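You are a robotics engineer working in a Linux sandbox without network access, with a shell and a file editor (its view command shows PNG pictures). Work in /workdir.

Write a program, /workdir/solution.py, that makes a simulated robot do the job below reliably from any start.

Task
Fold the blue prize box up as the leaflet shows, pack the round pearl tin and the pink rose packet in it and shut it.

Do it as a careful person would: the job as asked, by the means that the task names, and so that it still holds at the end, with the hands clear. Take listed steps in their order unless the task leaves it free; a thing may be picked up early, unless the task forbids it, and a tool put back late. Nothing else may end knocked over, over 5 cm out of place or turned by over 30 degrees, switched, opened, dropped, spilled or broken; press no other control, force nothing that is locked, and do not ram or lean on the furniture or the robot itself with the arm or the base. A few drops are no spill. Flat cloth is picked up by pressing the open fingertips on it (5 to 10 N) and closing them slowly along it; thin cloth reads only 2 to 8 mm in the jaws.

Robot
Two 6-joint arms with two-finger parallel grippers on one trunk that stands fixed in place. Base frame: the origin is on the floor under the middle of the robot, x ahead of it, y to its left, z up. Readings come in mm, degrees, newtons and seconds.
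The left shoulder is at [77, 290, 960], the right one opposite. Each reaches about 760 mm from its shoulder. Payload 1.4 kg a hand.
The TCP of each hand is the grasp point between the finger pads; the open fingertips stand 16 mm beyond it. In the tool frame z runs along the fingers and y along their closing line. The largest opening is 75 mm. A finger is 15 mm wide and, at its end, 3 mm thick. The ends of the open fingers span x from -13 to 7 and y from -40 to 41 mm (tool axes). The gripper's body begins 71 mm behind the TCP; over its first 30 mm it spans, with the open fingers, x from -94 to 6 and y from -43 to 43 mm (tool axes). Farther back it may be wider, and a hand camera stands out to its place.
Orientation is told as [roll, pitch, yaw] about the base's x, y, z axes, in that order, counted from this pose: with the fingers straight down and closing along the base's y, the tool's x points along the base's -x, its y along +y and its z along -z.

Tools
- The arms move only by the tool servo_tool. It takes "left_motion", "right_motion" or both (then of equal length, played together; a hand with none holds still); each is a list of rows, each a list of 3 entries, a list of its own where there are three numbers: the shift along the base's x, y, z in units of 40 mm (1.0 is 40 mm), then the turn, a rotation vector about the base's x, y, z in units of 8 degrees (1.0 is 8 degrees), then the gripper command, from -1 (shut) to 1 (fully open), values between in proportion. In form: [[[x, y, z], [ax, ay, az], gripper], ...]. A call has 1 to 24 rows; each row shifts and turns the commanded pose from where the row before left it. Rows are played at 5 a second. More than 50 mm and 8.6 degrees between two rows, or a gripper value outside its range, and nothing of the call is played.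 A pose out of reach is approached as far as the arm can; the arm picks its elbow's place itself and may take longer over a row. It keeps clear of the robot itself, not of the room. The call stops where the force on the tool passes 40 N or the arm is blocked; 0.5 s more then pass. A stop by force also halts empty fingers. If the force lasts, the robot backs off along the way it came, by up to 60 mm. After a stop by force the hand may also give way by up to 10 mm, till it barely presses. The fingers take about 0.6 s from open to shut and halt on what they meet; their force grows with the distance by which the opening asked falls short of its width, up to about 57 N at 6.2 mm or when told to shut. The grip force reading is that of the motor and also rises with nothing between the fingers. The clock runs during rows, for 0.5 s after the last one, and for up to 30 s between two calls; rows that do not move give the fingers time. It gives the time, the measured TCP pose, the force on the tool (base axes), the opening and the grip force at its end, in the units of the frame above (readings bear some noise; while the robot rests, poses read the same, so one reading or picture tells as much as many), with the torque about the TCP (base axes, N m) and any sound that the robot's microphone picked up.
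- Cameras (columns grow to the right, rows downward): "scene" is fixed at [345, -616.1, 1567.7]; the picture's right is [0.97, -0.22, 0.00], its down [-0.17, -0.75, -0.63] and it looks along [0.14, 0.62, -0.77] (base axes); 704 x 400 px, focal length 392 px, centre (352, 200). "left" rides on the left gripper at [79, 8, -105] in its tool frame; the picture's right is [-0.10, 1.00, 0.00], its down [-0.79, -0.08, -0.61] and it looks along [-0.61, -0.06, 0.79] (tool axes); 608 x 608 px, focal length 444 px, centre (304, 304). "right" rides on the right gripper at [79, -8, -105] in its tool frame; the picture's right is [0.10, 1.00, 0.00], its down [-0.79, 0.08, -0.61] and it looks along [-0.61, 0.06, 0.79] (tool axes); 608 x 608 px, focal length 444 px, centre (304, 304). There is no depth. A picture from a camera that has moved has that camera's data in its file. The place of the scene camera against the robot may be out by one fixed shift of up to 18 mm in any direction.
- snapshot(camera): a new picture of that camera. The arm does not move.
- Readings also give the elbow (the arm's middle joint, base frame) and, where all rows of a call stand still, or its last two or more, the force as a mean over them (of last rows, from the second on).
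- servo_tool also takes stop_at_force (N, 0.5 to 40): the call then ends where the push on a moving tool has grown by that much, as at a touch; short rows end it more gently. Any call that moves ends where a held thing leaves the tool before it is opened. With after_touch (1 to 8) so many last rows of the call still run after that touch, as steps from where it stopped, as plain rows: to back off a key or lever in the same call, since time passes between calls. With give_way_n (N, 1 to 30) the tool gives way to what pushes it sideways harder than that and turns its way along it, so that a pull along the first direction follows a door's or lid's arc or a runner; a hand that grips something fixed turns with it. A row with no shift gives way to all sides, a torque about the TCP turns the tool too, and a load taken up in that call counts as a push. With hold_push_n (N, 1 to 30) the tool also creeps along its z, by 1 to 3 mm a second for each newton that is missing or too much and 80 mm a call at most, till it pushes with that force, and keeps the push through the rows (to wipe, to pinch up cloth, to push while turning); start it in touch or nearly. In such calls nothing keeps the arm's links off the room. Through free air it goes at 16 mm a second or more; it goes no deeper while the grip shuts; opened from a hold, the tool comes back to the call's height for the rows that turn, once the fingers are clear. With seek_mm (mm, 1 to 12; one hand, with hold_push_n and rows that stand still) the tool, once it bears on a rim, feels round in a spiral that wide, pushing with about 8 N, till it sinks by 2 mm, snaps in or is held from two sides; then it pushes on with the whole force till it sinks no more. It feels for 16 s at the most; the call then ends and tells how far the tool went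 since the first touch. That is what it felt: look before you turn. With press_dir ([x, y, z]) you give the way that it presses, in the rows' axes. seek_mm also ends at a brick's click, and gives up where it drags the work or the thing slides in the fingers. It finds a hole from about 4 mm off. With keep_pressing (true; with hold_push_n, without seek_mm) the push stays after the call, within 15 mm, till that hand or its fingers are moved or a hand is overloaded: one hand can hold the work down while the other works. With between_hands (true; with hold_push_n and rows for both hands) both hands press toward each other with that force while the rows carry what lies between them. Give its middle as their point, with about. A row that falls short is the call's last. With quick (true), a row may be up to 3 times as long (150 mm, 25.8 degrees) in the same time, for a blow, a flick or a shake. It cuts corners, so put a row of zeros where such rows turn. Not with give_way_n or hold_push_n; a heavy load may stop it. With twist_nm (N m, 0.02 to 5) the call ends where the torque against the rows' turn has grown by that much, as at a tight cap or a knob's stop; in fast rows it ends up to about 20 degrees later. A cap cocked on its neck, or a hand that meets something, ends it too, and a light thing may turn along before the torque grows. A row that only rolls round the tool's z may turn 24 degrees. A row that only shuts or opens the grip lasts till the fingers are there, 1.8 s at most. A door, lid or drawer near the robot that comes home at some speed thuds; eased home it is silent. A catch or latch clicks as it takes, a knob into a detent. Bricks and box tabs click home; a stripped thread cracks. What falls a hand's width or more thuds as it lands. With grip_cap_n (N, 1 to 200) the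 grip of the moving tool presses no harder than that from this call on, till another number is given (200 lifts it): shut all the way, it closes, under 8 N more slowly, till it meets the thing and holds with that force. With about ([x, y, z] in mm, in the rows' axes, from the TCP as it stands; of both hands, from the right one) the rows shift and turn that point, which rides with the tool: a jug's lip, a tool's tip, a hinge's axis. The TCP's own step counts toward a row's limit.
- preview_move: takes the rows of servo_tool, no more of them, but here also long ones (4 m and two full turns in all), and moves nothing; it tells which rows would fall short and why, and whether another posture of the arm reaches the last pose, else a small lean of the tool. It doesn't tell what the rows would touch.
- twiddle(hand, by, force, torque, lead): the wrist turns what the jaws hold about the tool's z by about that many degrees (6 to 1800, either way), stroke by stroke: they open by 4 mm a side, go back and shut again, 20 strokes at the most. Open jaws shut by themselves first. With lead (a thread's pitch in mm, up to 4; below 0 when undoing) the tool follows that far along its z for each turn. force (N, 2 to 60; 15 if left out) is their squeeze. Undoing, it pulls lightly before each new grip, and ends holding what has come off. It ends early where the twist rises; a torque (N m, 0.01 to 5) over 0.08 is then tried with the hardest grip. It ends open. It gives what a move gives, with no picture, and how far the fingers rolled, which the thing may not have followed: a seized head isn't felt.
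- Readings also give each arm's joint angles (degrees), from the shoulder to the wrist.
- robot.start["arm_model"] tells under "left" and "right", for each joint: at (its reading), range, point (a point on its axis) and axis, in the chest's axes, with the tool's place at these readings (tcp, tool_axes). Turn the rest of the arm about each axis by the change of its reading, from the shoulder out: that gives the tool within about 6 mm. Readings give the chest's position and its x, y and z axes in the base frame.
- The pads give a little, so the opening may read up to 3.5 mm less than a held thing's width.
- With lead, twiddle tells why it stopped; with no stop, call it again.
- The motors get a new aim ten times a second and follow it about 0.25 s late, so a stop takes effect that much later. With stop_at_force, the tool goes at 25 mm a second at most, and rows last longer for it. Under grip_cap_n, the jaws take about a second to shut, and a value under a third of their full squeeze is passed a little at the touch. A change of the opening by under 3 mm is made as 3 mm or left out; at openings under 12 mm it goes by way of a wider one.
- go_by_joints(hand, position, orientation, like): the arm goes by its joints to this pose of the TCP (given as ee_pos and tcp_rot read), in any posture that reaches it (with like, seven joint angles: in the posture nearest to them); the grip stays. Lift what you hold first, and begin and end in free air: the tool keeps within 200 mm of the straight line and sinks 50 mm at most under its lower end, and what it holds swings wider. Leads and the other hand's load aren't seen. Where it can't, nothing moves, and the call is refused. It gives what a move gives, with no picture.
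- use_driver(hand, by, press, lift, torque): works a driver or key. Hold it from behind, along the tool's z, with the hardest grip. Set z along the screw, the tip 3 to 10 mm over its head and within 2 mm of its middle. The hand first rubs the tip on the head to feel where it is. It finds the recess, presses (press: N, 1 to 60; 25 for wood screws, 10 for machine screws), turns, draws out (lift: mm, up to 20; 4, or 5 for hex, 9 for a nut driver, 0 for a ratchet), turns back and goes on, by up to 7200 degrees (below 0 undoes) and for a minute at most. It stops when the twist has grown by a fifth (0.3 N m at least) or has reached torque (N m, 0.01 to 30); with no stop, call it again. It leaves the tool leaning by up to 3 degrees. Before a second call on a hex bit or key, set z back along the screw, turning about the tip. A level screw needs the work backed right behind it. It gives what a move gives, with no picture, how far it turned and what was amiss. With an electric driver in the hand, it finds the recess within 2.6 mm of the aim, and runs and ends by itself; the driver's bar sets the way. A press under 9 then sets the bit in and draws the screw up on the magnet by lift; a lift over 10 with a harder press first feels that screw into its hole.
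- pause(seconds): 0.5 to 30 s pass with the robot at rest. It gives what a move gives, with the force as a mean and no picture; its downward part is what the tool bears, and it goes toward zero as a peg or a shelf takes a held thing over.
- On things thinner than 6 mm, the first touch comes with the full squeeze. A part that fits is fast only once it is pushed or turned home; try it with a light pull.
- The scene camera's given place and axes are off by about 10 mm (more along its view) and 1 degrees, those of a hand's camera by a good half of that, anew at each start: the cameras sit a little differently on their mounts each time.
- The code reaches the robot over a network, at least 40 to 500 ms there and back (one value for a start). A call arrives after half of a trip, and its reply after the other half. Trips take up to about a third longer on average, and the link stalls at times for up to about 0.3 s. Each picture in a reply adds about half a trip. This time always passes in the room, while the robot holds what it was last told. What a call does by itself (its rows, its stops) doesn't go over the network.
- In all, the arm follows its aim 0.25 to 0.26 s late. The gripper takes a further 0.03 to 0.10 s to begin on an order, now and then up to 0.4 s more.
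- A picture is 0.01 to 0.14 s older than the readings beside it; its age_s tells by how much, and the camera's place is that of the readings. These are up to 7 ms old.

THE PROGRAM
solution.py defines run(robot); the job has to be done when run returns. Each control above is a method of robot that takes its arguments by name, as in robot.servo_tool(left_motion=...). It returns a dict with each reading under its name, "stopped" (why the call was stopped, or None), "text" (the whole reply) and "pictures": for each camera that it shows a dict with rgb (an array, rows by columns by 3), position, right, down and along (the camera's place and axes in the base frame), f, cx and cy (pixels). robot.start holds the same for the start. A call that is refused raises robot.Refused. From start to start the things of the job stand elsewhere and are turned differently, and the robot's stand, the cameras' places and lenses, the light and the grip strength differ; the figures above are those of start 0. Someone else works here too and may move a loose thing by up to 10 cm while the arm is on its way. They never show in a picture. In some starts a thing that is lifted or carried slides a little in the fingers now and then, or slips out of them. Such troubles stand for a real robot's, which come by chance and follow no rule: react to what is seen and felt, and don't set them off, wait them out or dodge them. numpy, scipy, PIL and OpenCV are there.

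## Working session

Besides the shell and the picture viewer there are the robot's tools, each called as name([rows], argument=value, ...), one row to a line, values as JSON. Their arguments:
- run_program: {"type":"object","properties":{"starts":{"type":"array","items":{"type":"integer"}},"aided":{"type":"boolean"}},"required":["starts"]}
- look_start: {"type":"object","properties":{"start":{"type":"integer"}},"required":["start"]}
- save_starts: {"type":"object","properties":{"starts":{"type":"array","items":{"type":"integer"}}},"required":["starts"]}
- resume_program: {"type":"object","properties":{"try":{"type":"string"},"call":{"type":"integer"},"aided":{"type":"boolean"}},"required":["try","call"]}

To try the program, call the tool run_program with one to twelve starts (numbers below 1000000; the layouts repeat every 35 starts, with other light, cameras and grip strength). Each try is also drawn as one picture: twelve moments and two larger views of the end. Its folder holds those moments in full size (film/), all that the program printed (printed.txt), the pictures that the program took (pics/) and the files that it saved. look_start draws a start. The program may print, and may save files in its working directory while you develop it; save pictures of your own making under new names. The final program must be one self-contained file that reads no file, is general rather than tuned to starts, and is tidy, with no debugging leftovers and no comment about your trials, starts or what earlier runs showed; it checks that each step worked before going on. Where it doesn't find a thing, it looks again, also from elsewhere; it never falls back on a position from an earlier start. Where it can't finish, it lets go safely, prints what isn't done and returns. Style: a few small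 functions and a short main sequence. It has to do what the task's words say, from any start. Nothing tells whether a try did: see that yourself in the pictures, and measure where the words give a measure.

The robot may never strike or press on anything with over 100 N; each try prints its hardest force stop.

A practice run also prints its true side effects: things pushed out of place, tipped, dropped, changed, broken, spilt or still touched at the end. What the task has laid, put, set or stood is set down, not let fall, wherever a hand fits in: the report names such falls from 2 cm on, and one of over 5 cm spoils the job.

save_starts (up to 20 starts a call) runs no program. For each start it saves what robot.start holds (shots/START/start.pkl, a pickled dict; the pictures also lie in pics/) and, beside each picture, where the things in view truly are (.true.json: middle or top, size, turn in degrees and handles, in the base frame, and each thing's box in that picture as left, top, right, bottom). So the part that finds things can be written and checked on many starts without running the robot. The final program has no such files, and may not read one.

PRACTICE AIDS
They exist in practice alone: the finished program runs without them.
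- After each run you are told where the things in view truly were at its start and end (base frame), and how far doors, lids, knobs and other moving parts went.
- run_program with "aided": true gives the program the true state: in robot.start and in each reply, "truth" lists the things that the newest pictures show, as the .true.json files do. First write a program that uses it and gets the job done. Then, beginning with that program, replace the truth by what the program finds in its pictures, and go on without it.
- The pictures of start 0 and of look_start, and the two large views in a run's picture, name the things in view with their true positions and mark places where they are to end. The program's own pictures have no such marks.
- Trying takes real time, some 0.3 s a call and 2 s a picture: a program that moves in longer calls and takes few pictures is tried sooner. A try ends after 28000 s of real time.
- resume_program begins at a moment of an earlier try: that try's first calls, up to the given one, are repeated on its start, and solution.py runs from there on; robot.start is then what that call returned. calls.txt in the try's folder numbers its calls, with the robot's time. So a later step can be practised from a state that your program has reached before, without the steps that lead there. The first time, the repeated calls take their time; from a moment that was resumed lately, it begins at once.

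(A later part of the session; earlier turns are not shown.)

```bash
cd /workdir; cat src/e_rig.py src/f_plan.py
```

```text
# ---------------------------------------------------------------- moving

class Aim:
    """Where a hand's fingertips are to be, how wide apart, what force they are to exert, and in how many rows.
    Along way, the force is adjusted until they get there. Along feel, they find out where the card truly is."""

    def __init__(self, tip, axes, opening=0.0, push=(0, 0, 0), rows=1, way=None, feel=None):
        self.tip, self.axes, self.opening, self.push = np.array(tip, float), axes, opening, np.array(push, float)
        self.rows, self.way, self.feel = rows, way, feel

    def towards(self, other, share):
        return Aim(self.tip + share * (other.tip - self.tip),
                   turn(share * turn_vector(other.axes @ self.axes.T)) @ self.axes,
                   self.opening + share * (other.opening - self.opening), self.push + share * (other.push - self.push))

    def placed(self, origin, frame):
        return Aim(origin + frame @ self.tip, frame @ self.axes, self.opening, frame @ self.push, self.rows)

    def but(self, shift=0, **changes):
        return Aim(**{**vars(self), "tip": self.tip + shift, "rows": 1, "way": None, "feel": None, **changes})


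def row_moves(poses):
    return np.array([((b[0] - a[0]) / 40, turn_vector(b[1] @ a[1].T) / 8) for a, b in zip(poses, poses[1:])])


def row(shift, spin, opening):
    return [shift.tolist(), spin.tolist(), float(opening / 37.5 - 1)]


def swap_sides(text):
    return re.sub("left|right", lambda word: OTHER[word[0]], text)


class Mirrored:
    """The robot as seen in a mirror, so that a box whose lid lies to the left is folded like any other."""
    FLIP = vec(1, -1, 1)

    def __init__(self, robot):
        self.robot, self.start = robot, self.flipped("", robot.start)

    def flipped(self, name, value):
        if isinstance(value, dict):
            return {swap_sides(key): value["rgb"].shape[1] - part if key == "cx" else self.flipped(key, part)
                    for key, part in value.items()} | ({"right": -self.FLIP * value["right"]} if "rgb" in value else {})
        if name.endswith(("_ee_pos", "_tcp_rot")) or name in ("position", "down", "along"):
            return self.FLIP * value * (-1 if name.endswith("_rot") else 1)
        if name.endswith("_motion"):
            return [[(self.FLIP * shift).tolist(), (-self.FLIP * spin).tolist(), grip] for shift, spin, grip in value]
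        return value[:, ::-1] if name == "rgb" else swap_sides(value) if isinstance(value, str) else value

    def __getattr__(self, tool):
        return lambda **arguments: self.flipped("", getattr(self.robot, tool)(**self.flipped("", arguments)))


class Rig:
    """The robot, moved by the true places of its fingertips."""

    def __init__(self, robot):
        self.robot, self.reading, self.world = robot, robot.start, World()
        self.command, self.aim, self.lead, self.wood, self.obstacles = {}, {}, {}, {}, np.zeros((1, 3))
        self.table, self.place, self.gifts, self.heard = None, None, {}, ""
        for hand in HANDS:
            self.settle(hand, 75)

    def settle(self, hand, opening):
        """Takes the place where a hand has come to rest as its aim."""
        position, axes = self.world.true_pose(hand, *self.read(hand))
        self.command[hand], self.lead[hand] = self.read(hand), np.zeros(6)
        self.aim[hand] = Aim(position + axes @ TIP, axes, opening)

    def read(self, hand):
        return np.array(self.reading[hand + "_ee_pos"]), tool_axes(*self.reading[hand + "_tcp_rot"])

    def in_box(self, aim):
        origin, frame = self.world.box()
        return aim.placed(-frame.T @ origin, frame.T)

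    def state(self, hand):
        """Where a hand truly is in the box's frame, with its force as the give of its joints tells it."""
        angles = joint_angles(hand, *self.read(hand))[0]
        give = joint_angles(hand, *self.command[hand])[0] - angles - self.lead[hand]
        position, axes = self.world.true_pose(hand, *joint_lines(hand, angles - FLEX * give)[2])
        push = np.linalg.lstsq(give_per_newton(hand, angles) / STICKING[:, None], (1 + FLEX) * give / STICKING,
                               rcond=None)[0]
        return self.in_box(Aim(position + axes @ TIP, axes, self.reading[hand + "_opening"], push))

    def angles_for(self, hand, aim):
        return joint_angles(hand, *self.world.read_pose(hand, aim.tip - aim.axes @ TIP, aim.axes))[0]

    def steps(self, paths, pace, rest):
        """Each hand's path cut into one aim a row, in the base frame."""
        steps = {hand: [self.aim[hand]] for hand in paths}
        for stage in zip(*paths.values()):
            legs = [(steps[hand][-1], aim.placed(*self.world.box())) for hand, aim in zip(paths, stage)]
            count = int(max(max(np.linalg.norm(b.tip - a.tip) / pace, np.linalg.norm(b.push - a.push) / 4, b.rows - 1,
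                                np.linalg.norm(turn_vector(b.axes @ a.axes.T)) / 6) for a, b in legs)) + 1
            for hand, (a, b) in zip(paths, legs):
                steps[hand] += [a.towards(b, (k + 1) / count) for k in range(count)]
        return {hand: aims + aims[-1:] * rest for hand, aims in steps.items()}

    def commands(self, hand, aims):
        """The poses to command so that the soft, sticking joints bring the hand to these aims."""
        angles, poses = [self.angles_for(hand, aim) for aim in aims], [self.command[hand]]
        for aim, before, now in zip(aims[1:], angles, angles[1:]):
            self.lead[hand] = np.clip(self.lead[hand] + 2 * (now - before), -STICKING, STICKING)
            poses.append(joint_lines(hand, now + self.lead[hand] + give_per_newton(hand, now) @ aim.push)[2])
        return poses

    def move(self, paths, pace=30, rest=0, **options):
        """Takes each given hand through its list of aims, pace mm a row; tells whether they went all the way."""
        steps, rows = self.steps(paths, pace, rest), {hand: [] for hand in paths}
        poses = {hand: self.commands(hand, aims) for hand, aims in steps.items()}
        moves = {hand: row_moves(way) for hand, way in poses.items()}
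        parts = np.max([np.linalg.norm(way, axis=2) / (1.2, 1.05) for way in moves.values()], axis=(0, 2)) // 1 + 1
        for hand in paths:
            for (shift, spin), aim, count in zip(moves[hand], steps[hand][1:], parts.astype(int)):
                rows[hand] += [row(shift / count, spin / count, aim.opening)] * count
        for hand in paths:
            self.aim[hand] = steps[hand][-1]
        return all(self.play({hand: rows[hand][first:first + 24] for hand in rows}, **options)
                   for first in range(0, len(rows[hand]), 24))

    def play(self, rows, **options):
        """One call of the servo tool, keeping track of the commanded poses; tells whether all rows were played."""
        self.reading = self.robot.servo_tool(**{hand + "_motion": rows[hand] for hand in rows}, **options)
        self.heard += "".join(re.findall("heard:(.*)", self.reading["text"]))
        short = [int(number) - 1 for number in re.findall(r"out of reach.*?row (\d+)", self.reading["text"])]
        for hand in rows:
            position, axes = self.command[hand]
            for shift, spin, _ in rows[hand][:min(short, default=None)]:
                position, axes = position + 40 * vec(*shift), turn(8 * vec(*spin)) @ axes
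            if short or self.reading["stopped"]:
                self.settle(hand, self.aim[hand].opening)
            if not self.reading["stopped"]:
                self.command[hand] = position, axes
        return not (short or self.reading["stopped"])

    def objection(self, paths, margin):
        """Why the robot would not take the hands through these aims, if they came nearer it and each other by a margin."""
        motions = {}
        for hand, path in paths.items():
            aims = [path[k].placed(*self.world.box()) for k in np.unique(np.linspace(0, len(path) - 1, 24, dtype=int))]
            poses = [self.command[hand]]
            for aim in aims:
                angles = self.angles_for(hand, aim.but(-margin * vec(0.7, HANDS[hand], 0) * aim.push.any()))
                poses.append(joint_lines(hand, angles + give_per_newton(hand, angles) @ aim.push)[2])
            motions[hand + "_motion"] = [row(*move, aim.opening) for move, aim in zip(row_moves(poses), aims)]
        lines = self.robot.preview_move(**motions)["text"].splitlines()
        return " ".join(line for line in lines if "fall short" in line)

    def go(self, hand, *aims, **options):
        return self.move({hand: aims}, **options)

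    def shot(self, hand, calibrate=False):
        picture, opening = self.robot.snapshot(camera=hand)["pictures"][hand], self.reading[hand + "_opening"]
        if hand not in self.world.mounts:
            self.world.mounts[hand], self.wood[hand] = camera_mount(self.robot.start, hand), wood_tint(picture)
        if calibrate:
            self.world.see_fingers(hand, picture, 75)
        return Shot(hand, picture, self.wood[hand], gripper_mask(picture, self.world.tool_view(hand, picture), opening))


# ---------------------------------------------------------------- choosing how to hold the hands

BEAM = vec(-100, -450, 800), vec(152, 450, 855)     # corners of the beam that carries the arms
ARM_GAP = 30
APPROACH = 4        # number of aims on a hand's way through free air
PARKED = 350, 300, 210, 0, -20, -72
MOST_LEAD = 110     # the robot calls an arm blocked when its command leads it by much more


def aim_angles(hand, aim):
    return joint_angles(hand, aim.tip - aim.axes @ TIP, aim.axes)[0]


def arm_balls(hand, angles, opening):
    """Centres and radii of balls that fill an arm, the fingers first."""
    directions, points, (position, axes) = joint_lines(hand, angles)
    rods = [((1.5, side * (opening / 2 + 1), 13, 3), (x, side * (opening / 2 + 12), -62, 12))
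            for side in (1, -1) for x in (-6, -38, -70)]
    rods += [((x, -32, -80, 13), (x, 32, -80, 13)) for x in (-8, -44, -80)]
    rods += [((-44, 0, -105, 30), (-44, 0, -170, 30)), ((-20, 0, -118, 6), (87, 8 * HANDS[hand], -115, 17))]
    rods = np.array(rods)
    rods[..., :3] = rods[..., :3] @ axes.T + position
    motor = directions[4] * HANDS[hand]
    links = [(points[4] + 30 * motor, points[4] + 62 * motor), (points[3], points[4] + 45 * motor),
             (points[3] - 12 * directions[3], points[3] + 12 * directions[3]), (points[3], points[2])]
    rods = np.r_[rods, np.insert(links, 3, 34, axis=2)]
    return np.linspace(rods[:, 0], rods[:, 1], 7, axis=1).reshape(-1, 4)


def gap_between(balls, others):
    return np.min(cdist(balls[:, :3], others[:, :3]) - balls[:, 3:] - others[:, 3], initial=99)


def body_gap(hand, balls):
    centres, radii = balls[:-14, :3], balls[:-14, 3]
    return min(np.min(np.linalg.norm(centres - np.clip(centres, *BEAM), axis=1) - radii) - 4,
               np.min(np.linalg.norm((centres - arm_root(hand))[:, :2], axis=1) - radii) - 75)


def stances(ahead, backs, asides, spins):
    """Ways to hold a hand, with their costs: the camera side faces ahead, then the hand is spun and leant.
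    The first lean of each list is the best one."""
    upright = np.c_[ahead, np.cross(-Z, ahead), -Z]
    return [(((back - backs[0]) / 15) ** 2 + ((aside - asides[0]) / 20) ** 2,
             turn(np.cross(ahead, Z) * back) @ turn(ahead * aside) @ turn(Z * spin) @ upright)
            for back, aside, spin in product(backs, asides, spins)]


def by_joints(hand, start, end, count):
    """Aims on the way from one aim to another when every joint turns evenly."""
    way = np.linspace(aim_angles(hand, start), aim_angles(hand, end), count + 1)[1:]
    evenly = np.linspace((start.tip[2], start.opening), (end.tip[2], end.opening), count + 1)[1:]
    poses = [joint_lines(hand, angles)[2] for angles in way]
    return [Aim((*(position + axes @ TIP)[:2], height), axes, opening)
            for (position, axes), (height, opening) in zip(poses, evenly)]


def above(aim, height=85):
    return aim.but(Z * max(height - aim.tip[2], 15), push=0 * Z)


def lookout(hand, x, y, height, roll, pitch, yaw):
    """A pose for the left hand in the base frame, or its mirror image for the right."""
    side = HANDS[hand]
    return Aim((x, y * side, TABLE + height), tool_axes(roll * side, pitch, yaw * side), 75)


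def fits(rig, hand, path, card):
    """What it costs an arm to follow a path and the balls that it sweeps; None if it cannot."""
    box = rig.world.box()
    aims = [aim.placed(*box) for aim in path[:2:-2] + path[2::-1] + [above(path[0])]]
    swept, spare = [], 99
    for aim in aims + by_joints(hand, aims[-1], lookout(hand, *PARKED), 9)[:5]:
        angles = aim_angles(hand, aim)
        pushing = angles + give_per_newton(hand, angles) @ aim.push
        spare = min(spare, *(np.minimum(angles, pushing) - JOINT_MIN), *(JOINT_MAX - np.maximum(angles, pushing)))
        if spare < 4:
            return None
        balls = arm_balls(hand, angles, aim.opening)
        spare = min(spare, body_gap(hand, balls), 2 * np.min(card.query(balls[:, :3], distance_upper_bound=90)[0] - balls[:, 3]),
                    np.min((balls[:, 2] - balls[:, 3])[balls[:, 3] > 11]) - box[0][2] - 10)
        swept.append(balls)
        if aim.push.any():
            swept.append(arm_balls(hand, pushing, aim.opening) - (0, 0, 0, 12))
            lead = np.linalg.norm(joint_lines(hand, pushing)[2][0] + aim.axes @ TIP - aim.tip)
            spare = min(spare, body_gap(hand, swept[-1]) - 18, (MOST_LEAD - lead) / 2)
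        if spare < 4:
            return None
    return 12 / spare, np.concatenate(swept)


def options(rig, hand, route, choices, card):
    """The paths that a hand can follow clear of the card, cheapest first. route gives the path for a stance."""
    origin, frame = rig.world.box()
    card = cKDTree(np.r_[card @ frame.T + origin, rig.obstacles])
    found = []
    for cost, axes in choices:
        path = route(axes)
        fit = fits(rig, hand, path, card)
        if fit:
            found.append((cost + fit[0], path, fit[1]))
    return sorted(found, key=lambda option: option[0])


def approach(rig, hand, aim):
    """Aims that take a hand through free air to this one."""
    return [rig.in_box(step) for step in by_joints(hand, rig.aim[hand], aim.placed(*rig.world.box()), APPROACH)]


def letting_go(aim, opening):
    return [aim.but(push=0 * Z, opening=opening, rows=4), above(aim.but(opening=opening))]


def let_go(rig, openings):
    """Relaxes the hands where they are, opens them this wide and lifts them."""
    for _ in range(3):
        if rig.move({hand: letting_go(rig.state(hand), opening) for hand, opening in openings.items()}):
            return


def whole_paths(rig, paths):
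    """The paths with their ways in and out; a hand that is done first stays till the other is."""
    length = max(map(len, paths.values()))
    return {hand: approach(rig, hand, above(path[0])) + [path[0].but(12 * Z), path[0].but(rows=3)] + path[1:]
            + [path[-1].but()] * (length - len(path)) + letting_go(path[-1], max(path[0].opening, path[-1].opening))
            for hand, path in paths.items()}


def plan(rig, *jobs):
    """The cheapest paths for one of these jobs. A job gives, for each hand that takes part, a route and stances."""
    choices = [(sum(option[0] for option in chosen), job, chosen) for job in jobs
               for chosen in product(*[options(rig, hand, *job[hand]) for hand in job])]
    for margin in (9, 0):
        gap, refused = ARM_GAP, []
        for _, job, chosen in sorted(choices, key=lambda choice: choice[0])[:6000]:
            _, paths, balls = zip(*chosen)
            if any(path in refused for path in paths):
                continue
            if len(balls) == 1 or (gap_between(balls[0][::3], balls[1][::3]) > gap < gap_between(*balls)):
                whole = whole_paths(rig, dict(zip(job, paths)))
                objection = rig.objection(whole, margin)
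                if not objection:
                    return whole
                if "other arm" in objection:
                    gap = max(gap + 2, gap_between(balls[0], balls[-1]) - 5)
                else:
                    refused += [path for hand, path in zip(job, paths) if hand in objection]
    raise Failed("the hands cannot get at it")


def bracing(hold, step):
    """The force with which a hand holds the card against the other one's push."""
    return *(-0.8 * step.push[:2] * hold.push.any()), hold.push[2]


def drift(rig, hand, aim):
    """The shift and turn on the table by which a hand, and with it the wall that it grips, has left its aim."""
    state = rig.state(hand)
    normal, wanted = state.axes[:, 1] * (1, 1, 0), aim.axes[:, 1] * (1, 1, 0)
    frame = turn(np.degrees(np.cross(wanted, normal)))
    return (state.tip - frame @ aim.tip) * (1, 1, 0), frame


def follow(rig, paths):
    """Plays a plan. Where a finger slips off or is held up, the hands are lifted and the answer is False."""
    lead, *helpers = sorted(paths, key=lambda hand: -sum(aim.way is not None for aim in paths[hand]))
    first, extra, offset, shifted = APPROACH, 0 * Z, 0 * Z, (0 * Z, np.eye(3))
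    if not (rig.move({hand: path[:first] for hand, path in paths.items()}, pace=40, rest=1) and still_there(rig, paths)):
        return False
    for k, aim in enumerate(paths[lead]):
        if aim.way is None and aim.feel is None and k + 1 < len(paths[lead]):
            continue
        way, feel = (0 * Z if direction is None else direction for direction in (aim.way, aim.feel))
        for again in range(3):
            stage = {lead: [step.placed(*shifted).but(offset, push=step.push + extra * step.push.any(), rows=2 if again else step.rows)
                            for step in paths[lead][first:k + 1]]}
            for hand in helpers:
                stage[hand] = [hold.but(push=bracing(hold, step), rows=1 if again else hold.rows) if way.any() or feel.any()
                               else hold for hold, step in zip(paths[hand][first:], stage[lead])]
            moved, first = rig.move(stage, pace=40), k
            for hand in helpers:
                if paths[hand][APPROACH].opening > paths[hand][k].opening == 0:
                    shifted = drift(rig, hand, paths[hand][k])
            miss = aim.placed(*shifted).tip + offset - rig.state(lead).tip
            DEBUG(rig, lead, '%d x(%.1f,%.1f,%.1f) m(%.0f,%.0f,%.0f)' % (k - 4, *extra, *miss) + (' d(%.0f,%.0f,%.1f)' % (*shifted[0][:2], turn_vector(shifted[1])[2]) if shifted[0].any() else ''), paths)
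            if not moved and "held thing" in rig.reading["text"]:
                continue
            extra = np.clip(extra + 0.08 * miss * way.any(), -4, 4)
            if not moved or miss @ way < 5 or np.linalg.norm(miss) > 30:
                break
        if not moved or miss @ way > 12 or miss @ feel < -16 or np.linalg.norm(miss) > 30:
            let_go(rig, {hand: path[-1].opening for hand, path in paths.items()})
            return False
        first, offset = k + 1, offset - feel * np.clip(miss @ feel, -6, 2)
    return True


def travel(rig, aims):
    for _ in range(3):
        if rig.move({hand: approach(rig, hand, aim) for hand, aim in aims.items()}, pace=40, rest=1):
            return
        let_go(rig, dict.fromkeys(aims, 75))
    raise Failed("an arm was held up on its way")


def park(rig, pose=PARKED):
    """Takes both hands to a lookout. One that seems to push there has lost track of its commanded pose."""
    travel(rig, {hand: rig.in_box(lookout(hand, *pose)) for hand in HANDS})
    for hand in HANDS:
        if np.linalg.norm(rig.state(hand).push) > 5:
            DEBUG(rig, 'step', 'RESYNC %s %s' % (hand, rig.state(hand).push.round(1)))
            rig.settle(hand, 75)
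```

```bash
cd /workdir; cat src/g_fold.py src/i_jobs.py
```

```text
# ---------------------------------------------------------------- folding

SIDEWAYS = (0, 10, -10, 20, -20, 30, -30)
ROLES = (("left", "right"), ("right", "left"))


def finger_ribs(axes, ahead, opening):
    """The long edges of the shut fingers, or of the hindmost open finger's pad: lower ends and slants."""
    faces = [(-np.sign(axes[:, 1] @ ahead) * opening / 2, 0)] if opening else [(-2.2, -0.22), (2.2, 0.22)]
    ribs = np.array([((x, y, 0), (dx, dy, -1)) for (x, dx), (y, dy) in product([(4.5, 0), (-4.5, -1)], faces)]) @ axes.T
    return ribs[:, 0], ribs[:, 1] / np.maximum(ribs[:, 1, 2:], 0.1)


def leaning_on(axes, edge, depth, ahead, opening=0):
    """Where the fingertips are when they touch an edge ahead of them and reach depth mm below it."""
    ends, slants = finger_ribs(axes, ahead, opening)
    level = np.min(ends[:, 2]) + depth
    return edge - ahead * np.max((ends + slants * np.maximum(level - ends[:, 2:], 0)) @ ahead) - Z * level


def pressing(spot, hand, push):
    """The route and stances of a hand that holds the card down."""
    def route(axes):
        return [Aim((*spot, CARD + 3), axes), Aim((*spot, CARD), axes, push=push)]
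    return route, stances(-HANDS[hand] * Y, (20, 0, 10, 30, 40), (0, 15, -15, 30, -30), range(0, 360, 30))


def rocking(spot, hand, push):
    """The route and stances of a hand that lowers the raised lid onto the other's finger, then holds it down."""
    press, choices = pressing(spot, hand, push)

    def route(axes):
        near, pressed = press(axes)
        return [near.but(65 * Z)] * 3 + [near.but(9 * Z, rows=6), pressed.but(push=push, rows=6)]
    return route, choices


def clamping(spot, hand, push, lean=8):
    """The route and stances of a hand that holds a side wall, which leans outwards."""
    def route(axes):
        place = Aim((*spot, 20), axes, 40)
        return [place, place.but(opening=0, rows=5), place.but(opening=0, push=push)]
    inward = -np.sign(spot[0])
    return route, stances(inward * X, [lean], vec(20, 10, 30, 40) * -inward * HANDS[hand], (90, -90))


def sweeping(arc, depth=None, opening=0, rising=1.5, backs=(16, 8, 0, 24), inset=11):
    """The route and stances of a finger that takes a panel by its edge along an arc.
    With no depth to get under it, an edge that lies on the table is lifted by friction alone."""
    height, ahead = arc[0][0][2], unit((arc[0][2] - arc[0][1]) * (1, 1, 0))
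    flat = depth is None and height < 5
    depth = np.clip(height - 3 * (not flat), 0, 11) if depth is None else depth
    clearance, bearing = height - depth, -3 * Z * flat

    def route(axes):
        path, back = [], max(np.degrees(np.arcsin(axes[:, 2] @ ahead)), 0)
        for edge, out, fold_way, push, rows in arc:
            progress = np.clip((1 + out @ ahead) * rising, 0, 1)
            hand, gap = turn(np.cross(Z, ahead) * back * progress) @ axes, opening * np.interp(progress, (0.7, 1), (1, 0.4))
            by_face = leaning_on(hand, edge, depth, ahead, gap)
            by_end = leaning_on(hand, edge - inset * out, 0, ahead, gap)
            if by_face @ ahead < by_end @ ahead:
                path.append(Aim(by_face, hand, gap, push, rows, fold_way))
            else:
                path.append(Aim(by_end, hand, gap, 1.3 * push, rows, fold_way))
        seat, end = path[0], path[-1].but(-15 * fold_way, push=0 * Z, rows=3)
        run_up = (9 + 3 * np.clip(depth - 12, 0, 12) * (inset > 11)) * ahead
        return [seat.but(8 * Z - 1.2 * run_up, push=0 * Z), seat.but(-run_up, push=bearing, rows=3),
                seat.but(push=seat.push + bearing, rows=4, feel=ahead)] + path[1:] + [end, end.but(20 * (Z - ahead), rows=2)]
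    if opening:
        least = np.degrees(np.arcsin(np.clip((CARD + 3 - clearance) / opening, -0.2, 1)))
        return route, stances(ahead, least + vec(5, 0, 12), SIDEWAYS, (90, -90))
    choices = stances(ahead, backs, SIDEWAYS, (90, -90)) + stances(ahead, np.subtract(backs, 9), SIDEWAYS, [0])
    overhangs = [np.max(finger_ribs(axes, ahead, 0)[1] @ ahead) for _, axes in choices]
    return route, [(cost + 20 * max(overhang + 0.1, 0) ** 2, axes)
                   for (cost, axes), overhang in zip(choices, overhangs) if overhang < 0.27]


def swinging(arc, hand):
    """The route and stances of a finger that swings an upright ear round by its top edge."""
    def route(axes):
        path = []
        for edge, out, fold_way, push, rows in arc:
            tip = leaning_on(axes, edge, 14, unit(fold_way * (1, 1, 0))) + out * (axes @ vec(7, 0, 14) @ out)
            path.append(Aim(tip, axes, 0, push, rows, fold_way))
        return [path[0].but(-14 * path[0].way, push=0 * Z)] * 3 + path[1:] + [path[-1].but(25 * Z - 15 * fold_way, push=0 * Z)]
    return route, stances(-HANDS[hand] * Y, (15, 0, 30), (0, 15, -15), range(0, 360, 30))


def lifting(spot, hand, push):
    """The route and stances of a hand that lifts the box's front a little by a side wall, then holds it down."""
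    clamp, choices = clamping(spot, hand, push)

    def route(axes):
        place, shut, pressed = clamp(axes)
        lifted, inward = shut.placed(15 * Z, turn(2.7 * X)).but(rows=3), -np.sign(spot[0])
        upright = pressed.but(2.5 * inward * X, axes=turn(8 * inward * Y) @ axes)
        return [place, shut] + [lifted] * 3 + [shut.but(rows=4)] + [pressed] * 5 + [upright]
    return route, choices


def straddling(axes, y, z, opening, lean, *more):
    """An aim for a hand astride the front wall, given by its inner fingertip and its outward lean."""
    tilt, back = turn(-lean * X), np.degrees(np.arcsin(-axes[1, 2]))
    return Aim(vec(0, y, z) + tilt @ Y * opening / 2, tilt @ turn(back * X) @ axes, opening, *more)


def tucking_in(axes):
    """Aims that fold the inner wall down, ease it over the floor, pinch it home and drag its tabs into their slots."""
    return [straddling(axes, *step) for step in (
        (46, 29, 38, 14, (0, -4, -7), 5, -Z), (58, 19, 27, -5, (0, -3, -1), 4, -Z), (75, 22, 7, 5, (0, -2, 1), 5),
        (75, 20, 7, -7, (0, 0, -6), 6, Y), (73.5, 18, 7, -3, (0, 8, -7), 3), (73.5, 14, 11, -2, (0, 8, -9), 1),
        (73.5, 14, 11, -2, (0, 8, -9), 4, Y), (73.5, 15, 11, 0, (0, 0, -1), 4), (55, 25, 45, 0, (0, 0, 0), 3))]


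def rolling(arc):
    """The route and stances of a hand that raises the front wall and rolls the inner wall over it."""
    def route(axes):
        path = sweeping(arc, 17, 0, 0.3)[0](axes)[:-2]
        return path[:1] * 2 + path + [straddling(axes, *step) for step in (
            (83, 84, 42, 20, (0, -3.2, 0), 5, -Y), (67, 82, 42, 20, (0, -4.5, -2), 4, -Y),
            (56, 72, 46, 30, (0, -3, -4), 4, -unit(Y + Z)), (50, 60, 46, 32, (0, -1.5, -5.5), 4, -Z),
            (56, 48, 32, 28, (0, -2.5, -8), 8, -Z))] + tucking_in(axes)
    return route, stances(-Y, (30, 22), SIDEWAYS[:5], (90, -90))


def rolling_again(arc):
    """The same for a front wall that has sprung open, with its creases bent."""
    def route(axes):
        path = [straddling(axes, spot[1] - 61, spot[2] + 43, 75, 35, push, rows, way) for spot, _, way, push, rows in arc]
        return [path[0].but(22 * Y, push=0 * Z)] * 3 + path + [straddling(axes, *step) for step in (
            (42, 72, 56, 42, (0, -5, 0), 4), (39, 52, 50, 28, (0, -5, -5), 5, -Z))] + tucking_in(axes)
    return route, stances(-Y, [30], SIDEWAYS[:5], (90, -90))


def spanning(arc):
    """The route and stances of an open hand with one finger on the lid and the other behind the back wall."""
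    def route(axes):
        path = []
        for spot, out, fold_way, push, rows in arc:
            lean = turn(X * min(42, np.degrees(np.arccos(np.clip((spot[1] + 84) / 77, 0, 1)))))
            path.append(Aim(spot - lean @ Y * 39.5 + 1.5 * Z * (out[1] > 0.8), lean @ axes, 75, push, rows, fold_way))
        return ([path[0].but(vec(0, -45, 8), push=0 * Z), path[0].but(-25 * Y, push=0 * Z, rows=3)] + path
                + [path[-1].but(10 * Z, push=0 * Z, rows=3)])
    return route, stances(Y, [0], SIDEWAYS[:3], (90, -90))


def fold_job(world, roles, stroke, panel, spot, steps, held, hold, flat="floor", holding=pressing):
    """A job in which one hand moves a spot on a panel's edge while the other holds down the panel named flat.
    A step gives the crease angles, the force along the fold, the force into the edge and its number of rows."""
    shapes, arc = [with_angles(world["creases"], step[0]) for step in steps], []
    for angles, (_, lift, press, rows) in zip(shapes, steps):
        edge, out, fold_way = on_panel(angles, panel, spot, flat)
        arc.append((edge, out, fold_way, lift * fold_way - press * out, rows))
    moving = [name for name, row in zip(NAMES, CARRIED_BY - CARRIED_BY[NAMES.index(flat)])
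              if np.any(row * np.ptp(shapes, axis=0))]
    gripped = [] if holding in (pressing, rocking) else ["far side" if held[0] > 0 else "near side"]
    against = -0.7 * np.mean([step[3] for step in arc], axis=0) * (1, 1, 0)
    return {roles[0]: (*stroke(arc), raised_card(shapes[0], flat, moving)),
            roles[1]: (*holding(held, roles[1], against - hold * Z),
                       np.concatenate([raised_card(angles, flat, gripped) for angles in shapes]))}


def about(point, rotation_vector):
    """The shift and turn that make up a turn about a point."""
    frame = turn(rotation_vector)
    return point - frame @ point, frame


def handling(spot, moves, dwell=0, cost=0):
    """The route and stances of a hand that grips a wall of the tray and takes the box through these moves."""
    def route(axes):
        place = Aim((*spot, 22), axes, 45)
        shut = place.but(opening=0, rows=5)
        path = [place, shut] + [shut.placed(*move) for move in moves]
        path[len(path) // 2].rows += dwell
        return path
    choices = stances(-Y if abs(spot[0]) > 80 else X, (15, 5, -5, -15, 27, 35, 42), [0], (0, 180))
    return route, [(cost + extra, axes) for extra, axes in choices]


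# ---------------------------------------------------------------- the leaflet's steps, each as a choice of jobs

ENDS = {"far": 1, "near": -1}
FRONT = ["front", "rim", "inner", "far front ear", "near front ear"]


def swing(crease, start, top, lift):
    """Steps that fold a panel past its place and hold it there, since it springs back by two fifths."""
    angles = np.linspace(start, top, int((top - start) / 18) + 2)[1:]
    lifts = np.interp(angles, (50, 100, 150), (lift, 3.2, 4)) * np.minimum((angles - start) / max(start / 1.5, 1), 1)
    steps = [({crease: angle}, force, np.interp(angle, (25, 55, 90), (6.5, 4, 0)), 3) for angle, force in zip(angles, lifts)]
    return [({crease: start}, 0, np.interp(start, (30, 80), (5, 0)), 3)] + steps + [(*steps[-1][:3], 25)]


def sliding(world, pose):
    """Drags the flat card to a pose under two fingers."""
    origin, frame = world.box()
    shift, yaw = (vec(*pose[:2], origin[2]) - origin) @ frame, pose[2] - world["box"][5]

    def dragging(hand, spot):
        way = turn(Z * yaw) @ spot + shift - spot
        pull, end = 2.8 * unit(way) - 5 * Z, spot + 1.15 * way + 5 * unit(way)
        middle = turn(Z * yaw * 0.6) @ spot + shift * 0.6

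        def route(axes):
            rows = np.linalg.norm(way) // 40 + 2
            return [Aim(spot + 4 * Z, axes), Aim(spot, axes, push=-5 * Z), Aim(middle, axes, 0, pull, rows),
                    Aim(end, axes, 0, pull, rows), Aim(end, axes)]
        return route, pressing(spot, hand, None)[1], raised_card(world["creases"])
    return [{"left": dragging("left", vec(-20, 110 if world.angle("front") < 5 else 30, 2)),
             "right": dragging("right", vec(-20, -230, 2))}]


def side_tilt(world, end):
    """Starts a side's crease: the side is held on the table while the card is lifted by the opposite one."""
    flip, side, other = ENDS[end], end + " side", "near side" if end == "far" else "far side"
    bent = world.angle(other)
    steps = [({side: angle, other: bent + give}, *rest) for angle, give, *rest in (
        (0, 0, 0, 6, 3), (2, 1, 0.4, 6, 3), (4, 1.5, 0.8, 6, 3), (7, 2, 1.1, 6, 4), (10, 2.5, 1.2, 6, 4), (14, 3, 1.3, 6, 4),
        (22, 3, 1.3, 5.5, 5), (34, 4, 1.3, 5, 4), (46, 4, 1.4, 4.5, 4), (46, 4, 1.4, 4.5, 10), (30, 3, 0.8, 4, 3),
        (15, 1, 0.4, 3, 3))]
    return [fold_job(world, roles, partial(sweeping, opening=opening), other,
                     (-139.4 * flip, 30 * HANDS[roles[0]]), steps, (105 * flip, 15 * HANDS[roles[1]]), 12, side)
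            for roles, opening in product(ROLES, (0, 75) if bent > 8 else [75])]


def side_fold(world, end, depth):
    side = end + " side"
    return [fold_job(world, roles, partial(sweeping, depth=depth, opening=opening), side,
                     (139.4 * ENDS[end], 40 * HANDS[roles[0]]), swing(side, world.angle(side), 138, 3.8),
                     (0, 20 * HANDS[roles[1]]), 16) for roles, opening in product(ROLES, (0, 75))]


def ear_fold(world, ear):
    side, (_, way, _) = PANELS[ear][:2]
    flip, roles, start = ENDS[ear.split()[0]], ROLES[int(way < 0)], world.angle(ear)
    steps = [({ear: angle, side: 85}, 1.5, 0, 3) for angle in np.linspace(start, 150, 6)[1:]]
    steps = [({ear: start}, 0, 0, 3)] + steps + [(steps[-1][0], 1.3, 0, 20)]
    return [fold_job(world, roles, partial(swinging, hand=roles[0]), ear, (137.5 * flip, 117 * way), steps,
                     (93.5 * flip, -50 * way), 6, holding=clamping)]


def front_roll(world):
    start = max(world.angle("front"), 11)
    if world.angle("rim") + world.angle("inner") > 35:
        stroke, panel, spot, holding = rolling_again, "front", 115, partial(clamping, lean=0)
        steps = [({"front": angle}, lift, 0, 4) for angle, lift in np.linspace((start, 0.5), (90, 5), 4)]
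    else:
        stroke, panel, spot, holding = rolling, "inner", 182.4, lifting
        steps = [(start, 0, 0, 4, 3), (start - 3, 5, 1.5, 5, 3), (start, 6, 2.2, 5.5, 3)] + [step for step in (
            (26, 8.5, 3.2, 5.5, 4), (45, 8.5, 3, 4, 3), (62, 8, 2.5, 2, 3), (76, 8, 2.3, 0, 3)) if step[0] > start]
        steps = [({"front": front, "rim": give, "inner": give}, *rest) for front, give, *rest in steps]
    return [fold_job(world, ROLES[0], stroke, panel, (0, spot), steps, (94 * flip, -35), 12, holding=holding)
            for flip in (1, -1)]


def rim_press(world):
    """Presses the rolled front wall's tabs into their slots."""
    def route(axes):
        return [Aim((0, 78, 58), axes), Aim((0, 78, 51), axes, push=-5 * Z, rows=4),
                Aim((0, 78, 51), axes, push=-10 * Z, rows=4)]
    return [{"left": (route, stances(-Y, (0, 10), SIDEWAYS[:3], [0]), raised_card(world["creases"], without=FRONT))}]


def carrying(world, pose):
    """Takes the box to a pose by its front wall."""
    origin, frame = world.box()
    shift, yaw = (vec(*pose[:2], origin[2]) - origin) @ frame, pose[2] - world["box"][5]
    moves = [(shift * share, turn(Z * yaw * share)) for share in (1 / 3, 2 / 3, 1)]
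    return [{"left": (*handling((0, 78), moves), raised_card(world["creases"], without=FRONT))}]


def wing_tilt(world, end):
    """Starts a wing's crease: the wing is held on the table while the box is tipped onto it."""
    flip, wing = ENDS[end], end + " wing"

    def tipping(top):
        angles = 0, 17, 34, top, top, 34, 24, 15, 8, 0
        return handling((0, 78), [about(vec(90 * flip, 0, 1.3), Y * flip * angle) for angle in angles], 15, (51 - top) / 3)
    press, choices = pressing((105 * flip, -215), "right", -12 * Z)
    card = np.concatenate([raised_card(with_angles(world["creases"], {wing: angle}), wing) for angle in (0, 22, 45)])
    return [{"left": (*tipping(top), raised_card(world["creases"], without=FRONT)),
             "right": (lambda axes: press(axes)[:1] + press(axes), choices, card)} for top in (51, 45)]


def wing_fold(world, end, depth):
    flip, wing = ENDS[end], end + " wing"
    return [fold_job(world, ROLES[1], partial(sweeping, depth=depth, opening=opening), wing, (126.9 * flip, -205),
                     swing(wing, world.angle(wing), 158 + world.angle(wing) / 12, 4.6), (offset * flip, -170), 11)
            for opening, offset in ((0, 10), (75, 0))]


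def back_tilt(world):
    """Starts the back wall's crease by tipping the tray onto it, which leaves the lid raised off the table."""
    moves = [about(vec(0, -HALF_Y, 1.3), X * angle) for angle in (15, 30, 45, 45, 30, 15, 5, 0)]
    return [{"left": (*handling((HALF_X * flip, -10), moves, 15), raised_card(world["creases"], without=[end + " side"]))}
            for end, flip in ENDS.items()]


def flap_fold(world):
    start = max(world.angle("flap"), 28)
    steps = [({"flap": start}, 0, 0, 3)] * 2 + [({"flap": start}, 4.2, 4, 3)] + swing("flap", start, 122, 4.2)[1:]
    steps = [({**angles, "back": 0, "lid": 0}, *rest) for angles, *rest in steps]
    return [fold_job(world, ROLES[1], partial(sweeping, depth=16, rising=0.15, backs=(35, 28, 42)), "flap", (0, -322.7),
                     steps, (0, -205), 13, holding=rocking)]


def back_fold(world):
    """Stands the back wall up and starts the lid's crease, while the front wall is held."""
    back, lid = world.angle("back"), world.angle("lid")
    steps = [(back, lid, 0, 0, 3)] + [(angle, lid + give, 1, 0.8, 4)
                                      for angle, give in ((25, 4), (45, 8), (65, 10), (85, 12)) if angle > back + 5]
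    steps += [(90, 22, 1.5, 0.3, 4), (90, 32, 1.6, 0.3, 4), (90, 32, 1.6, 0.3, 15), (75, 26, 0.5, 0, 4), (52, 18, 0, 0, 4)]

    def holding(axes):
        place = Aim((0, 78, 26), axes, 40)
        return [place, place.but(opening=0, rows=5), place.but(opening=0, push=-3 * Z)]
    return lid_job(world, partial(sweeping, depth=22, rising=0.25, backs=(35, 28, 42), inset=70), -282.7, steps,
                   holding, stances(-Y, [0], SIDEWAYS[:5], (90, -90)))


def lid_shut(world):
    """Lowers the lid against a stop at the front wall, which then tucks the flap in."""
    start = vec(world.angle("back"), world.angle("lid"), 0, 0)
    steps = [(*step, 4) for step in np.linspace(start, (90, max(55, start[1] + 3), 2, 0), 5)] + [
        (90, 64, 2.7, 0, 4), (90, 70, 2.7, 0, 4), (90, 70, 2.2, 0, 1), (90, 70, 2.2, 0, 1), (90, 70, 2.6, -0.6, 1),
        (90, 70, 4, -2.4, 1), (90, 75, 4.1, -2.7, 4), (90, 80, 3.9, -3, 4), (90, 81, 3.4, 0, 1), (90, 85, 5, 0, 4),
        (90, 88, 5, 0, 4)]

    def tucking(axes):
        stop = Aim((0, 88, 36), axes, 70, -0.1 * Z)
        return [stop.but(10 * Y, push=0 * Z)] + [stop] * 8 + [Aim((0, y, z), axes, 70, -push * Z, rows) for y, z, push, rows in (
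            (108, 40, 0, 1), (108, 86, 0, 1), (85, 78, 0.1, 4), (68, 72, 0.1, 5), (70, 61, 0.1, 1), (72, 58, 0.1, 1),
            (100, 60, 0, 1))]
    return lid_job(world, spanning, -192, steps, tucking, stances(-Y, (25, 32, 18), [0], [0]))


def lid_job(world, stroke, spot, steps, route, choices):
    """A job in which the right hand moves back wall and lid, and the left one works at the front wall."""
    steps = [({"back": back, "lid": lid}, *rest) for back, lid, *rest in steps]
    job = fold_job(world, ROLES[1], stroke, "lid", (0, spot), steps, (0, 0), 0)
    return [{**job, "left": (route, choices, raised_card(world["creases"], without=FRONT + ["flap"]))}]
```

```bash
cd /workdir; cat src/k_main.py src/h_look.py
```

```text
# ---------------------------------------------------------------- the job

TRAY_PLACE, LID_PLACE = (139.4, 15), (126.9, 80)    # how far the flat edges reach from the middle, and the best y
BEST_X = 390
TRAY = {"front": 89.5, "rim": 81, "inner": 98, "far side": 90, "near side": 90, "far front ear": 90, "near front ear": 90}


def folding_place(rig, reach, y):
    """Where both hands get at the card, with its near edge either well over the table's edge or well inside it."""
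    xs = np.arange(355.0, 440)
    overhang = rig.table.edge - (xs - reach)
    room = np.min(rig.table.ends[np.abs(rig.table.ys - y + 70) < 230]) - xs - reach
    costs = (np.abs(xs - BEST_X) + 30 * np.maximum(18 - np.abs(overhang), 0) + 5 * np.maximum(rig.table.edge + 55 - xs, 0)
             + 2 * np.maximum(32 - room, 0))
    return vec(xs[np.argmin(costs)], y, 0)


def hook_depth(rig, end, spot):
    """How far a finger may reach below an edge of the flat card, if that hangs over the table's edge."""
    origin, frame = rig.world.box()
    return 10 if (origin + frame @ vec(spot[0] * ENDS[end], spot[1], 0))[0] < rig.table.edge else None


def until(done, what, attempt, tries=4):
    for _ in range(tries):
        if done():
            return
        DEBUG(None, 'step', what)
        attempt()
    if not done():
        raise Failed(what + " did not come off")


def bring_box(rig, slack=(9, 18, 3.5)):
    """Brings the box to its place, unless it lies that near it."""
    def attempt():
        moving = carrying if rig.world.angle("front") > 78 else sliding
        if follow(rig, plan(rig, *moving(rig.world, rig.place))):
            way = np.abs(rig.place - rig.world.state[BOX_POSE])
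            rig.world.reset(BOX_POSE, rig.place, 3 + 0.15 * way + 0.03 * way.max())
        look(rig)
    until(lambda: np.all(np.abs(rig.world.state[BOX_POSE] - rig.place) < slack), "moving the box", attempt, tries=5)


def work(rig, jobs, changes=()):
    """Does one of the jobs that come into question and looks at what has come of it.
    If the hands cannot get at the box, it is moved towards the place that suits them best."""
    bring_box(rig, slack=(20, 40, 9))
    try:
        follow(rig, plan(rig, *jobs(rig.world)))
    except Failed:
        rig.place[0] += np.clip(BEST_X - rig.place[0], -8, 8)
        bring_box(rig, slack=(7, 14, 3))
    look(rig, changes)


def crease(rig, name, least, rest, jobs, **others):
    """Works a crease until it stays at the least angle; rest is where it should come to lie."""
    until(lambda: rig.world.angle(name) > least, "folding the " + name, partial(work, rig, jobs, {name: rest, **others}))


def raise_sides(rig):
    def depth(end):
        return hook_depth(rig, end, (139.4, 0))
    for end in ENDS:
        if depth(end) is None:
            crease(rig, end + " side", 6, 14, lambda world: side_tilt(world, end))
    for end in ENDS:
        crease(rig, end + " side", 74, 81, lambda world: side_fold(world, end, depth(end)))


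def lock_front(rig):
    crease(rig, "front", 78, 90, front_roll, **TRAY)
    rig.world.lock(TRAY)
    if "click" not in rig.heard:
        work(rig, rim_press)


def raise_wings(rig):
    for end in ENDS:
        if hook_depth(rig, end, (126.9, -205)) is None:
            crease(rig, end + " wing", 7, 16, lambda world: wing_tilt(world, end))
    for end in ENDS:
        crease(rig, end + " wing", 87, 93, lambda world: wing_fold(world, end, hook_depth(rig, end, (126.9, -205))))


def prepare(rig):
    shots = survey(rig)
    rig.table = Table(rig.world, shots)
    rig.obstacles, rig.place = rig.table.obstacles(), folding_place(rig, *TRAY_PLACE)
    rig.gifts = {gift: find_gift(rig, gift, shots) for gift in GIFTS}
    park(rig)
    for gift in GIFTS:
        until(partial(is_aside, rig, gift), f"putting the {gift} aside", partial(put_aside, rig, gift))
    bring_box(rig)


def fold_ears(rig):
    for ear in ("far front ear", "near front ear", "far back ear", "near back ear"):
        crease(rig, ear, 82, 89, partial(ear_fold, ear=ear))


def move_for_lid(rig):
    rig.place = folding_place(rig, *LID_PLACE)
    bring_box(rig)


def raise_lid(rig):
    rig.place[0] = max(rig.place[0], rig.table.edge + 100)
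    bring_box(rig)
    crease(rig, "back", 8, 14, back_tilt)
    crease(rig, "flap", 55, 69, flap_fold)
    crease(rig, "back", 35, 44, back_fold, lid=13)


def pack_gifts(rig):
    for gift in GIFTS:
        until(partial(is_packed, rig, gift), f"packing the {gift}", partial(pack, rig, gift), tries=5)


def shut_box(rig):
    crease(rig, "lid", 85, 92, lid_shut, back=89, flap=88)


STEPS = prepare, raise_sides, fold_ears, lock_front, move_for_lid, raise_wings, raise_lid, pack_gifts, shut_box


def run(robot):
    rig, left = Rig(robot), list(STEPS)
    try:
        while left:
            left[0](rig)
            del left[0]
    except (Failed, robot.Refused) as trouble:
        print(f"Stopped: {trouble}. Not done:", ", ".join(step.__name__.replace("_", " ") for step in left))
        with suppress(Failed, robot.Refused):
            let_go(rig, dict.fromkeys(HANDS, 75))
            park(rig)
# ---------------------------------------------------------------- looking

HIGH_LOOKOUTS = (290, 330, 230, 0, -4, -5), (350, 270, 270, 0, -24, 0), PARKED
LOW_LOOKOUTS = (400, 150, 150, -10, 0, -40), (400, 110, 110, -25, 0, 10), (340, 140, 90, 0, -10, -80)
SPARE_LOOKOUTS = (330, 170, 260, 0, -15, -35), (450, 300, 230, 0, -22, -80)
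WIDE_SCALES = 45, 30, 20, 14, 10, 7, 5, 3, 2, 1, 1


def shots_from(rig, pose, calibrate=False):
    park(rig, pose)
    return [rig.shot(hand, calibrate) for hand in HANDS]


def share_seen(expected, seen):
    return (seen.sum() + 20) / (expected.sum() + 40)


def first_guess(world, pairs, yaw):
    """How well the flat box fits these pairs of shots when it lies about this way round, and the fitted world."""
    world = deepcopy(world)
    world.reset(BOX_POSE, (420, 0, yaw), 0)
    world.search_box(sum(pairs, []), (180, 320))
    return share_seen(*np.sum([world.fit(pair, WIDE_SCALES) for pair in reversed(pairs)], axis=0)), world


def survey(rig):
    """Finds the flat box, and from it how the arms and cameras are out of true. Gives the shots taken."""
    lookouts = HIGH_LOOKOUTS
    for _ in range(4):
        pairs = [shots_from(rig, pose, calibrate=True) for pose in lookouts]
        share, world = max((first_guess(rig.world, pairs, yaw) for yaw in (0, 180)), key=lambda guess: guess[0])
        if share < 0.7:
            lookouts = HIGH_LOOKOUTS + LOW_LOOKOUTS[:1]
        elif world["box"][5] > 90:
            rig.robot, rig.world = Mirrored(rig.robot), World()
        else:
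            rig.world = world
            return sum(pairs + [look(rig, pose=pose) for pose in LOW_LOOKOUTS], [])
    raise Failed("the flat box is not to be seen")


def recognise(world, shots, changes):
    """How well the box fits shots taken after a step that was to bring creases to these angles, and the fitted
    world. The step may have come off wholly, partly or not at all, and the box may be somewhere else."""
    guesses = []
    for moved, done in product((False, True), (1, 0, 0.65, 0.3) if changes else [1]):
        guess = deepcopy(world)
        guess.loosen(6)
        for crease, angle in changes.items():
            way = angle - world.angle(crease)
            guess.expect(crease, angle - (1 - done) * way, 4 + 0.1 * abs(way))
        if moved:
            guess.search_box(shots, (140, 140))
        lengths = np.array(guess.fit(shots))
        changed = [NAMES.index(crease) for crease in changes or NAMES]
        guesses.append(((share_seen(*lengths) + share_seen(*lengths[:, changed])) / 2, guess))
        if guesses[-1][0] > 0.85:
            break
    return max(guesses, key=lambda guess: guess[0])


def look(rig, changes=(), pose=PARKED):
    """Brings the estimate of the box up to date, from elsewhere if need be. Gives the shots taken."""
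    for place in (pose, *SPARE_LOOKOUTS):
        shots = shots_from(rig, place)
        share, world = recognise(rig.world, shots, dict(changes))
        DEBUG(rig, 'look', (share, world))
        if share > 0.65:
            rig.world = world
            return shots
    raise Failed("the box is not to be made out")


def still_there(rig, hands):
    """Whether the hands that hover over the box see it where it was."""
    world = deepcopy(rig.world)
    world.loosen(0.5)
    expected, seen = world.fit([rig.shot(hand) for hand in hands], (12, 8, 5, 3, 2, 1, 1))
    DEBUG(rig, 'glance', (share_seen(expected, seen), world, expected.sum()))
    if share_seen(expected, seen) > 0.7:
        rig.world = world
    return share_seen(expected, seen) > 0.5 or expected.sum() < 300


class Table:
    """The clear part of the table: its near edge, and for each y how far it reaches till the leaflet or its end."""

    def __init__(self, world, shots):
        xs, ys = np.arange(100, 900, 4), np.arange(-800, 800, 4)
        cells, votes = grid(xs, ys, [TABLE]), np.zeros((len(xs) * len(ys), HIDDEN + 1))
        for shot in shots:
            view = world.camera(shot)[0]
            nearness = np.linalg.norm(cells - view.position, axis=1) ** -4
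            votes[range(len(cells)), shot.kind_at(view.pixels(cells))] += nearness
        votes[:, HIDDEN] = 1200.0 ** -4
        origin, frame = world.box()
        card = np.uint8(panel_at((cells - origin) @ frame) >= 0).reshape(len(xs), -1)
        kinds = np.where(cv2.dilate(card, np.ones((5, 5))), HIDDEN, np.argmax(votes, axis=1).reshape(card.shape))
        wood = np.select([kinds == WOOD, np.isin(kinds, (BLUE, PALE))], [1, -1])
        near = np.argmin(np.cumsum(wood[xs < 420][:, np.abs(ys) < 250].sum(axis=1)))
        across = np.cumsum(wood[near:near + 60].sum(axis=0))
        own = slice(np.argmin(across[ys < 0]) + 1, np.sum(ys < 0) + np.argmax(across[ys >= 0]))
        blocked = cv2.morphologyEx(np.uint8(wood[near + 40:, own] < 0), cv2.MORPH_OPEN, np.ones((17, 17)))
        blocked[-1] = 1
        self.edge, self.ys, self.ends = xs[near] + 2, ys[own], xs[near + 40 + np.argmax(blocked, axis=0)]
        self.kinds = kinds

    def room(self, points):
        """How far points lie inside the table's sides and the leaflet."""
        return np.min([np.interp(points[..., 1], self.ys, self.ends) - points[..., 0],
                       points[..., 1] - self.ys[0], self.ys[-1] - points[..., 1]], axis=0)

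    def obstacles(self):
        """Points on the leaflet, which leans back, and on whatever may stand beside the table."""
        slope = [(end + 0.7 * height, y, TABLE + height) for y, end in zip(self.ys[::2], self.ends[::2])
                 for height in range(0, 270, 8)]
        return np.r_[slope, grid(range(200, 900, 15), self.ys[[0, -1]] + (-20, 20), TABLE + np.arange(0, 210, 15))]


class Gift:
    """How a thing to be packed looks: points, with what each kind of surface is worth there.
    The set named contrast tells it from its surroundings, the one named solid places it exactly."""
    HEIGHT = 20

    def __init__(self, outline, colours, yaws):
        self.outline, self.yaws, self.radius = outline, np.array(yaws), np.linalg.norm(outline, axis=1).max()
        on = [self.ring(size, 0, level) for size, level in ((0.92, 0), (0.92, 1), (0.5, 1))]
        beside = [self.ring(1, gap, level) for gap, level in ((5, 0), (5, 1), (20, 0.5))]
        self.contrast = np.concatenate(on + beside), np.repeat([colours, -vec(*colours)], 3 * len(outline), axis=0)
        points = np.concatenate([self.ring(area ** 0.5, 0, k % 3 != 1) for k, area in enumerate(np.linspace(1, 0.1, 18))])
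        self.solid = points, np.tile(colours, (len(points), 1))

    def ring(self, size, gap, level):
        return np.insert(self.outline * size + unit(self.outline) * gap, 2, level * self.HEIGHT, axis=1)


ROUND = np.array([25 * turn(Z * angle)[:2, 0] for angle in range(0, 360, 30)])
OBLONG = np.array([spot for spot in grid(np.linspace(-45, 45, 5), (-22.5, 0, 22.5)) if spot[1] or abs(spot[0]) == 45])
GIFTS = {"pearl tin": Gift(ROUND, (-1, -1, -1, 1, 0), [0]),
         "rose packet": Gift(OBLONG, (-1, -1, 1, 0.5, 0), range(-90, 90, 30))}
```

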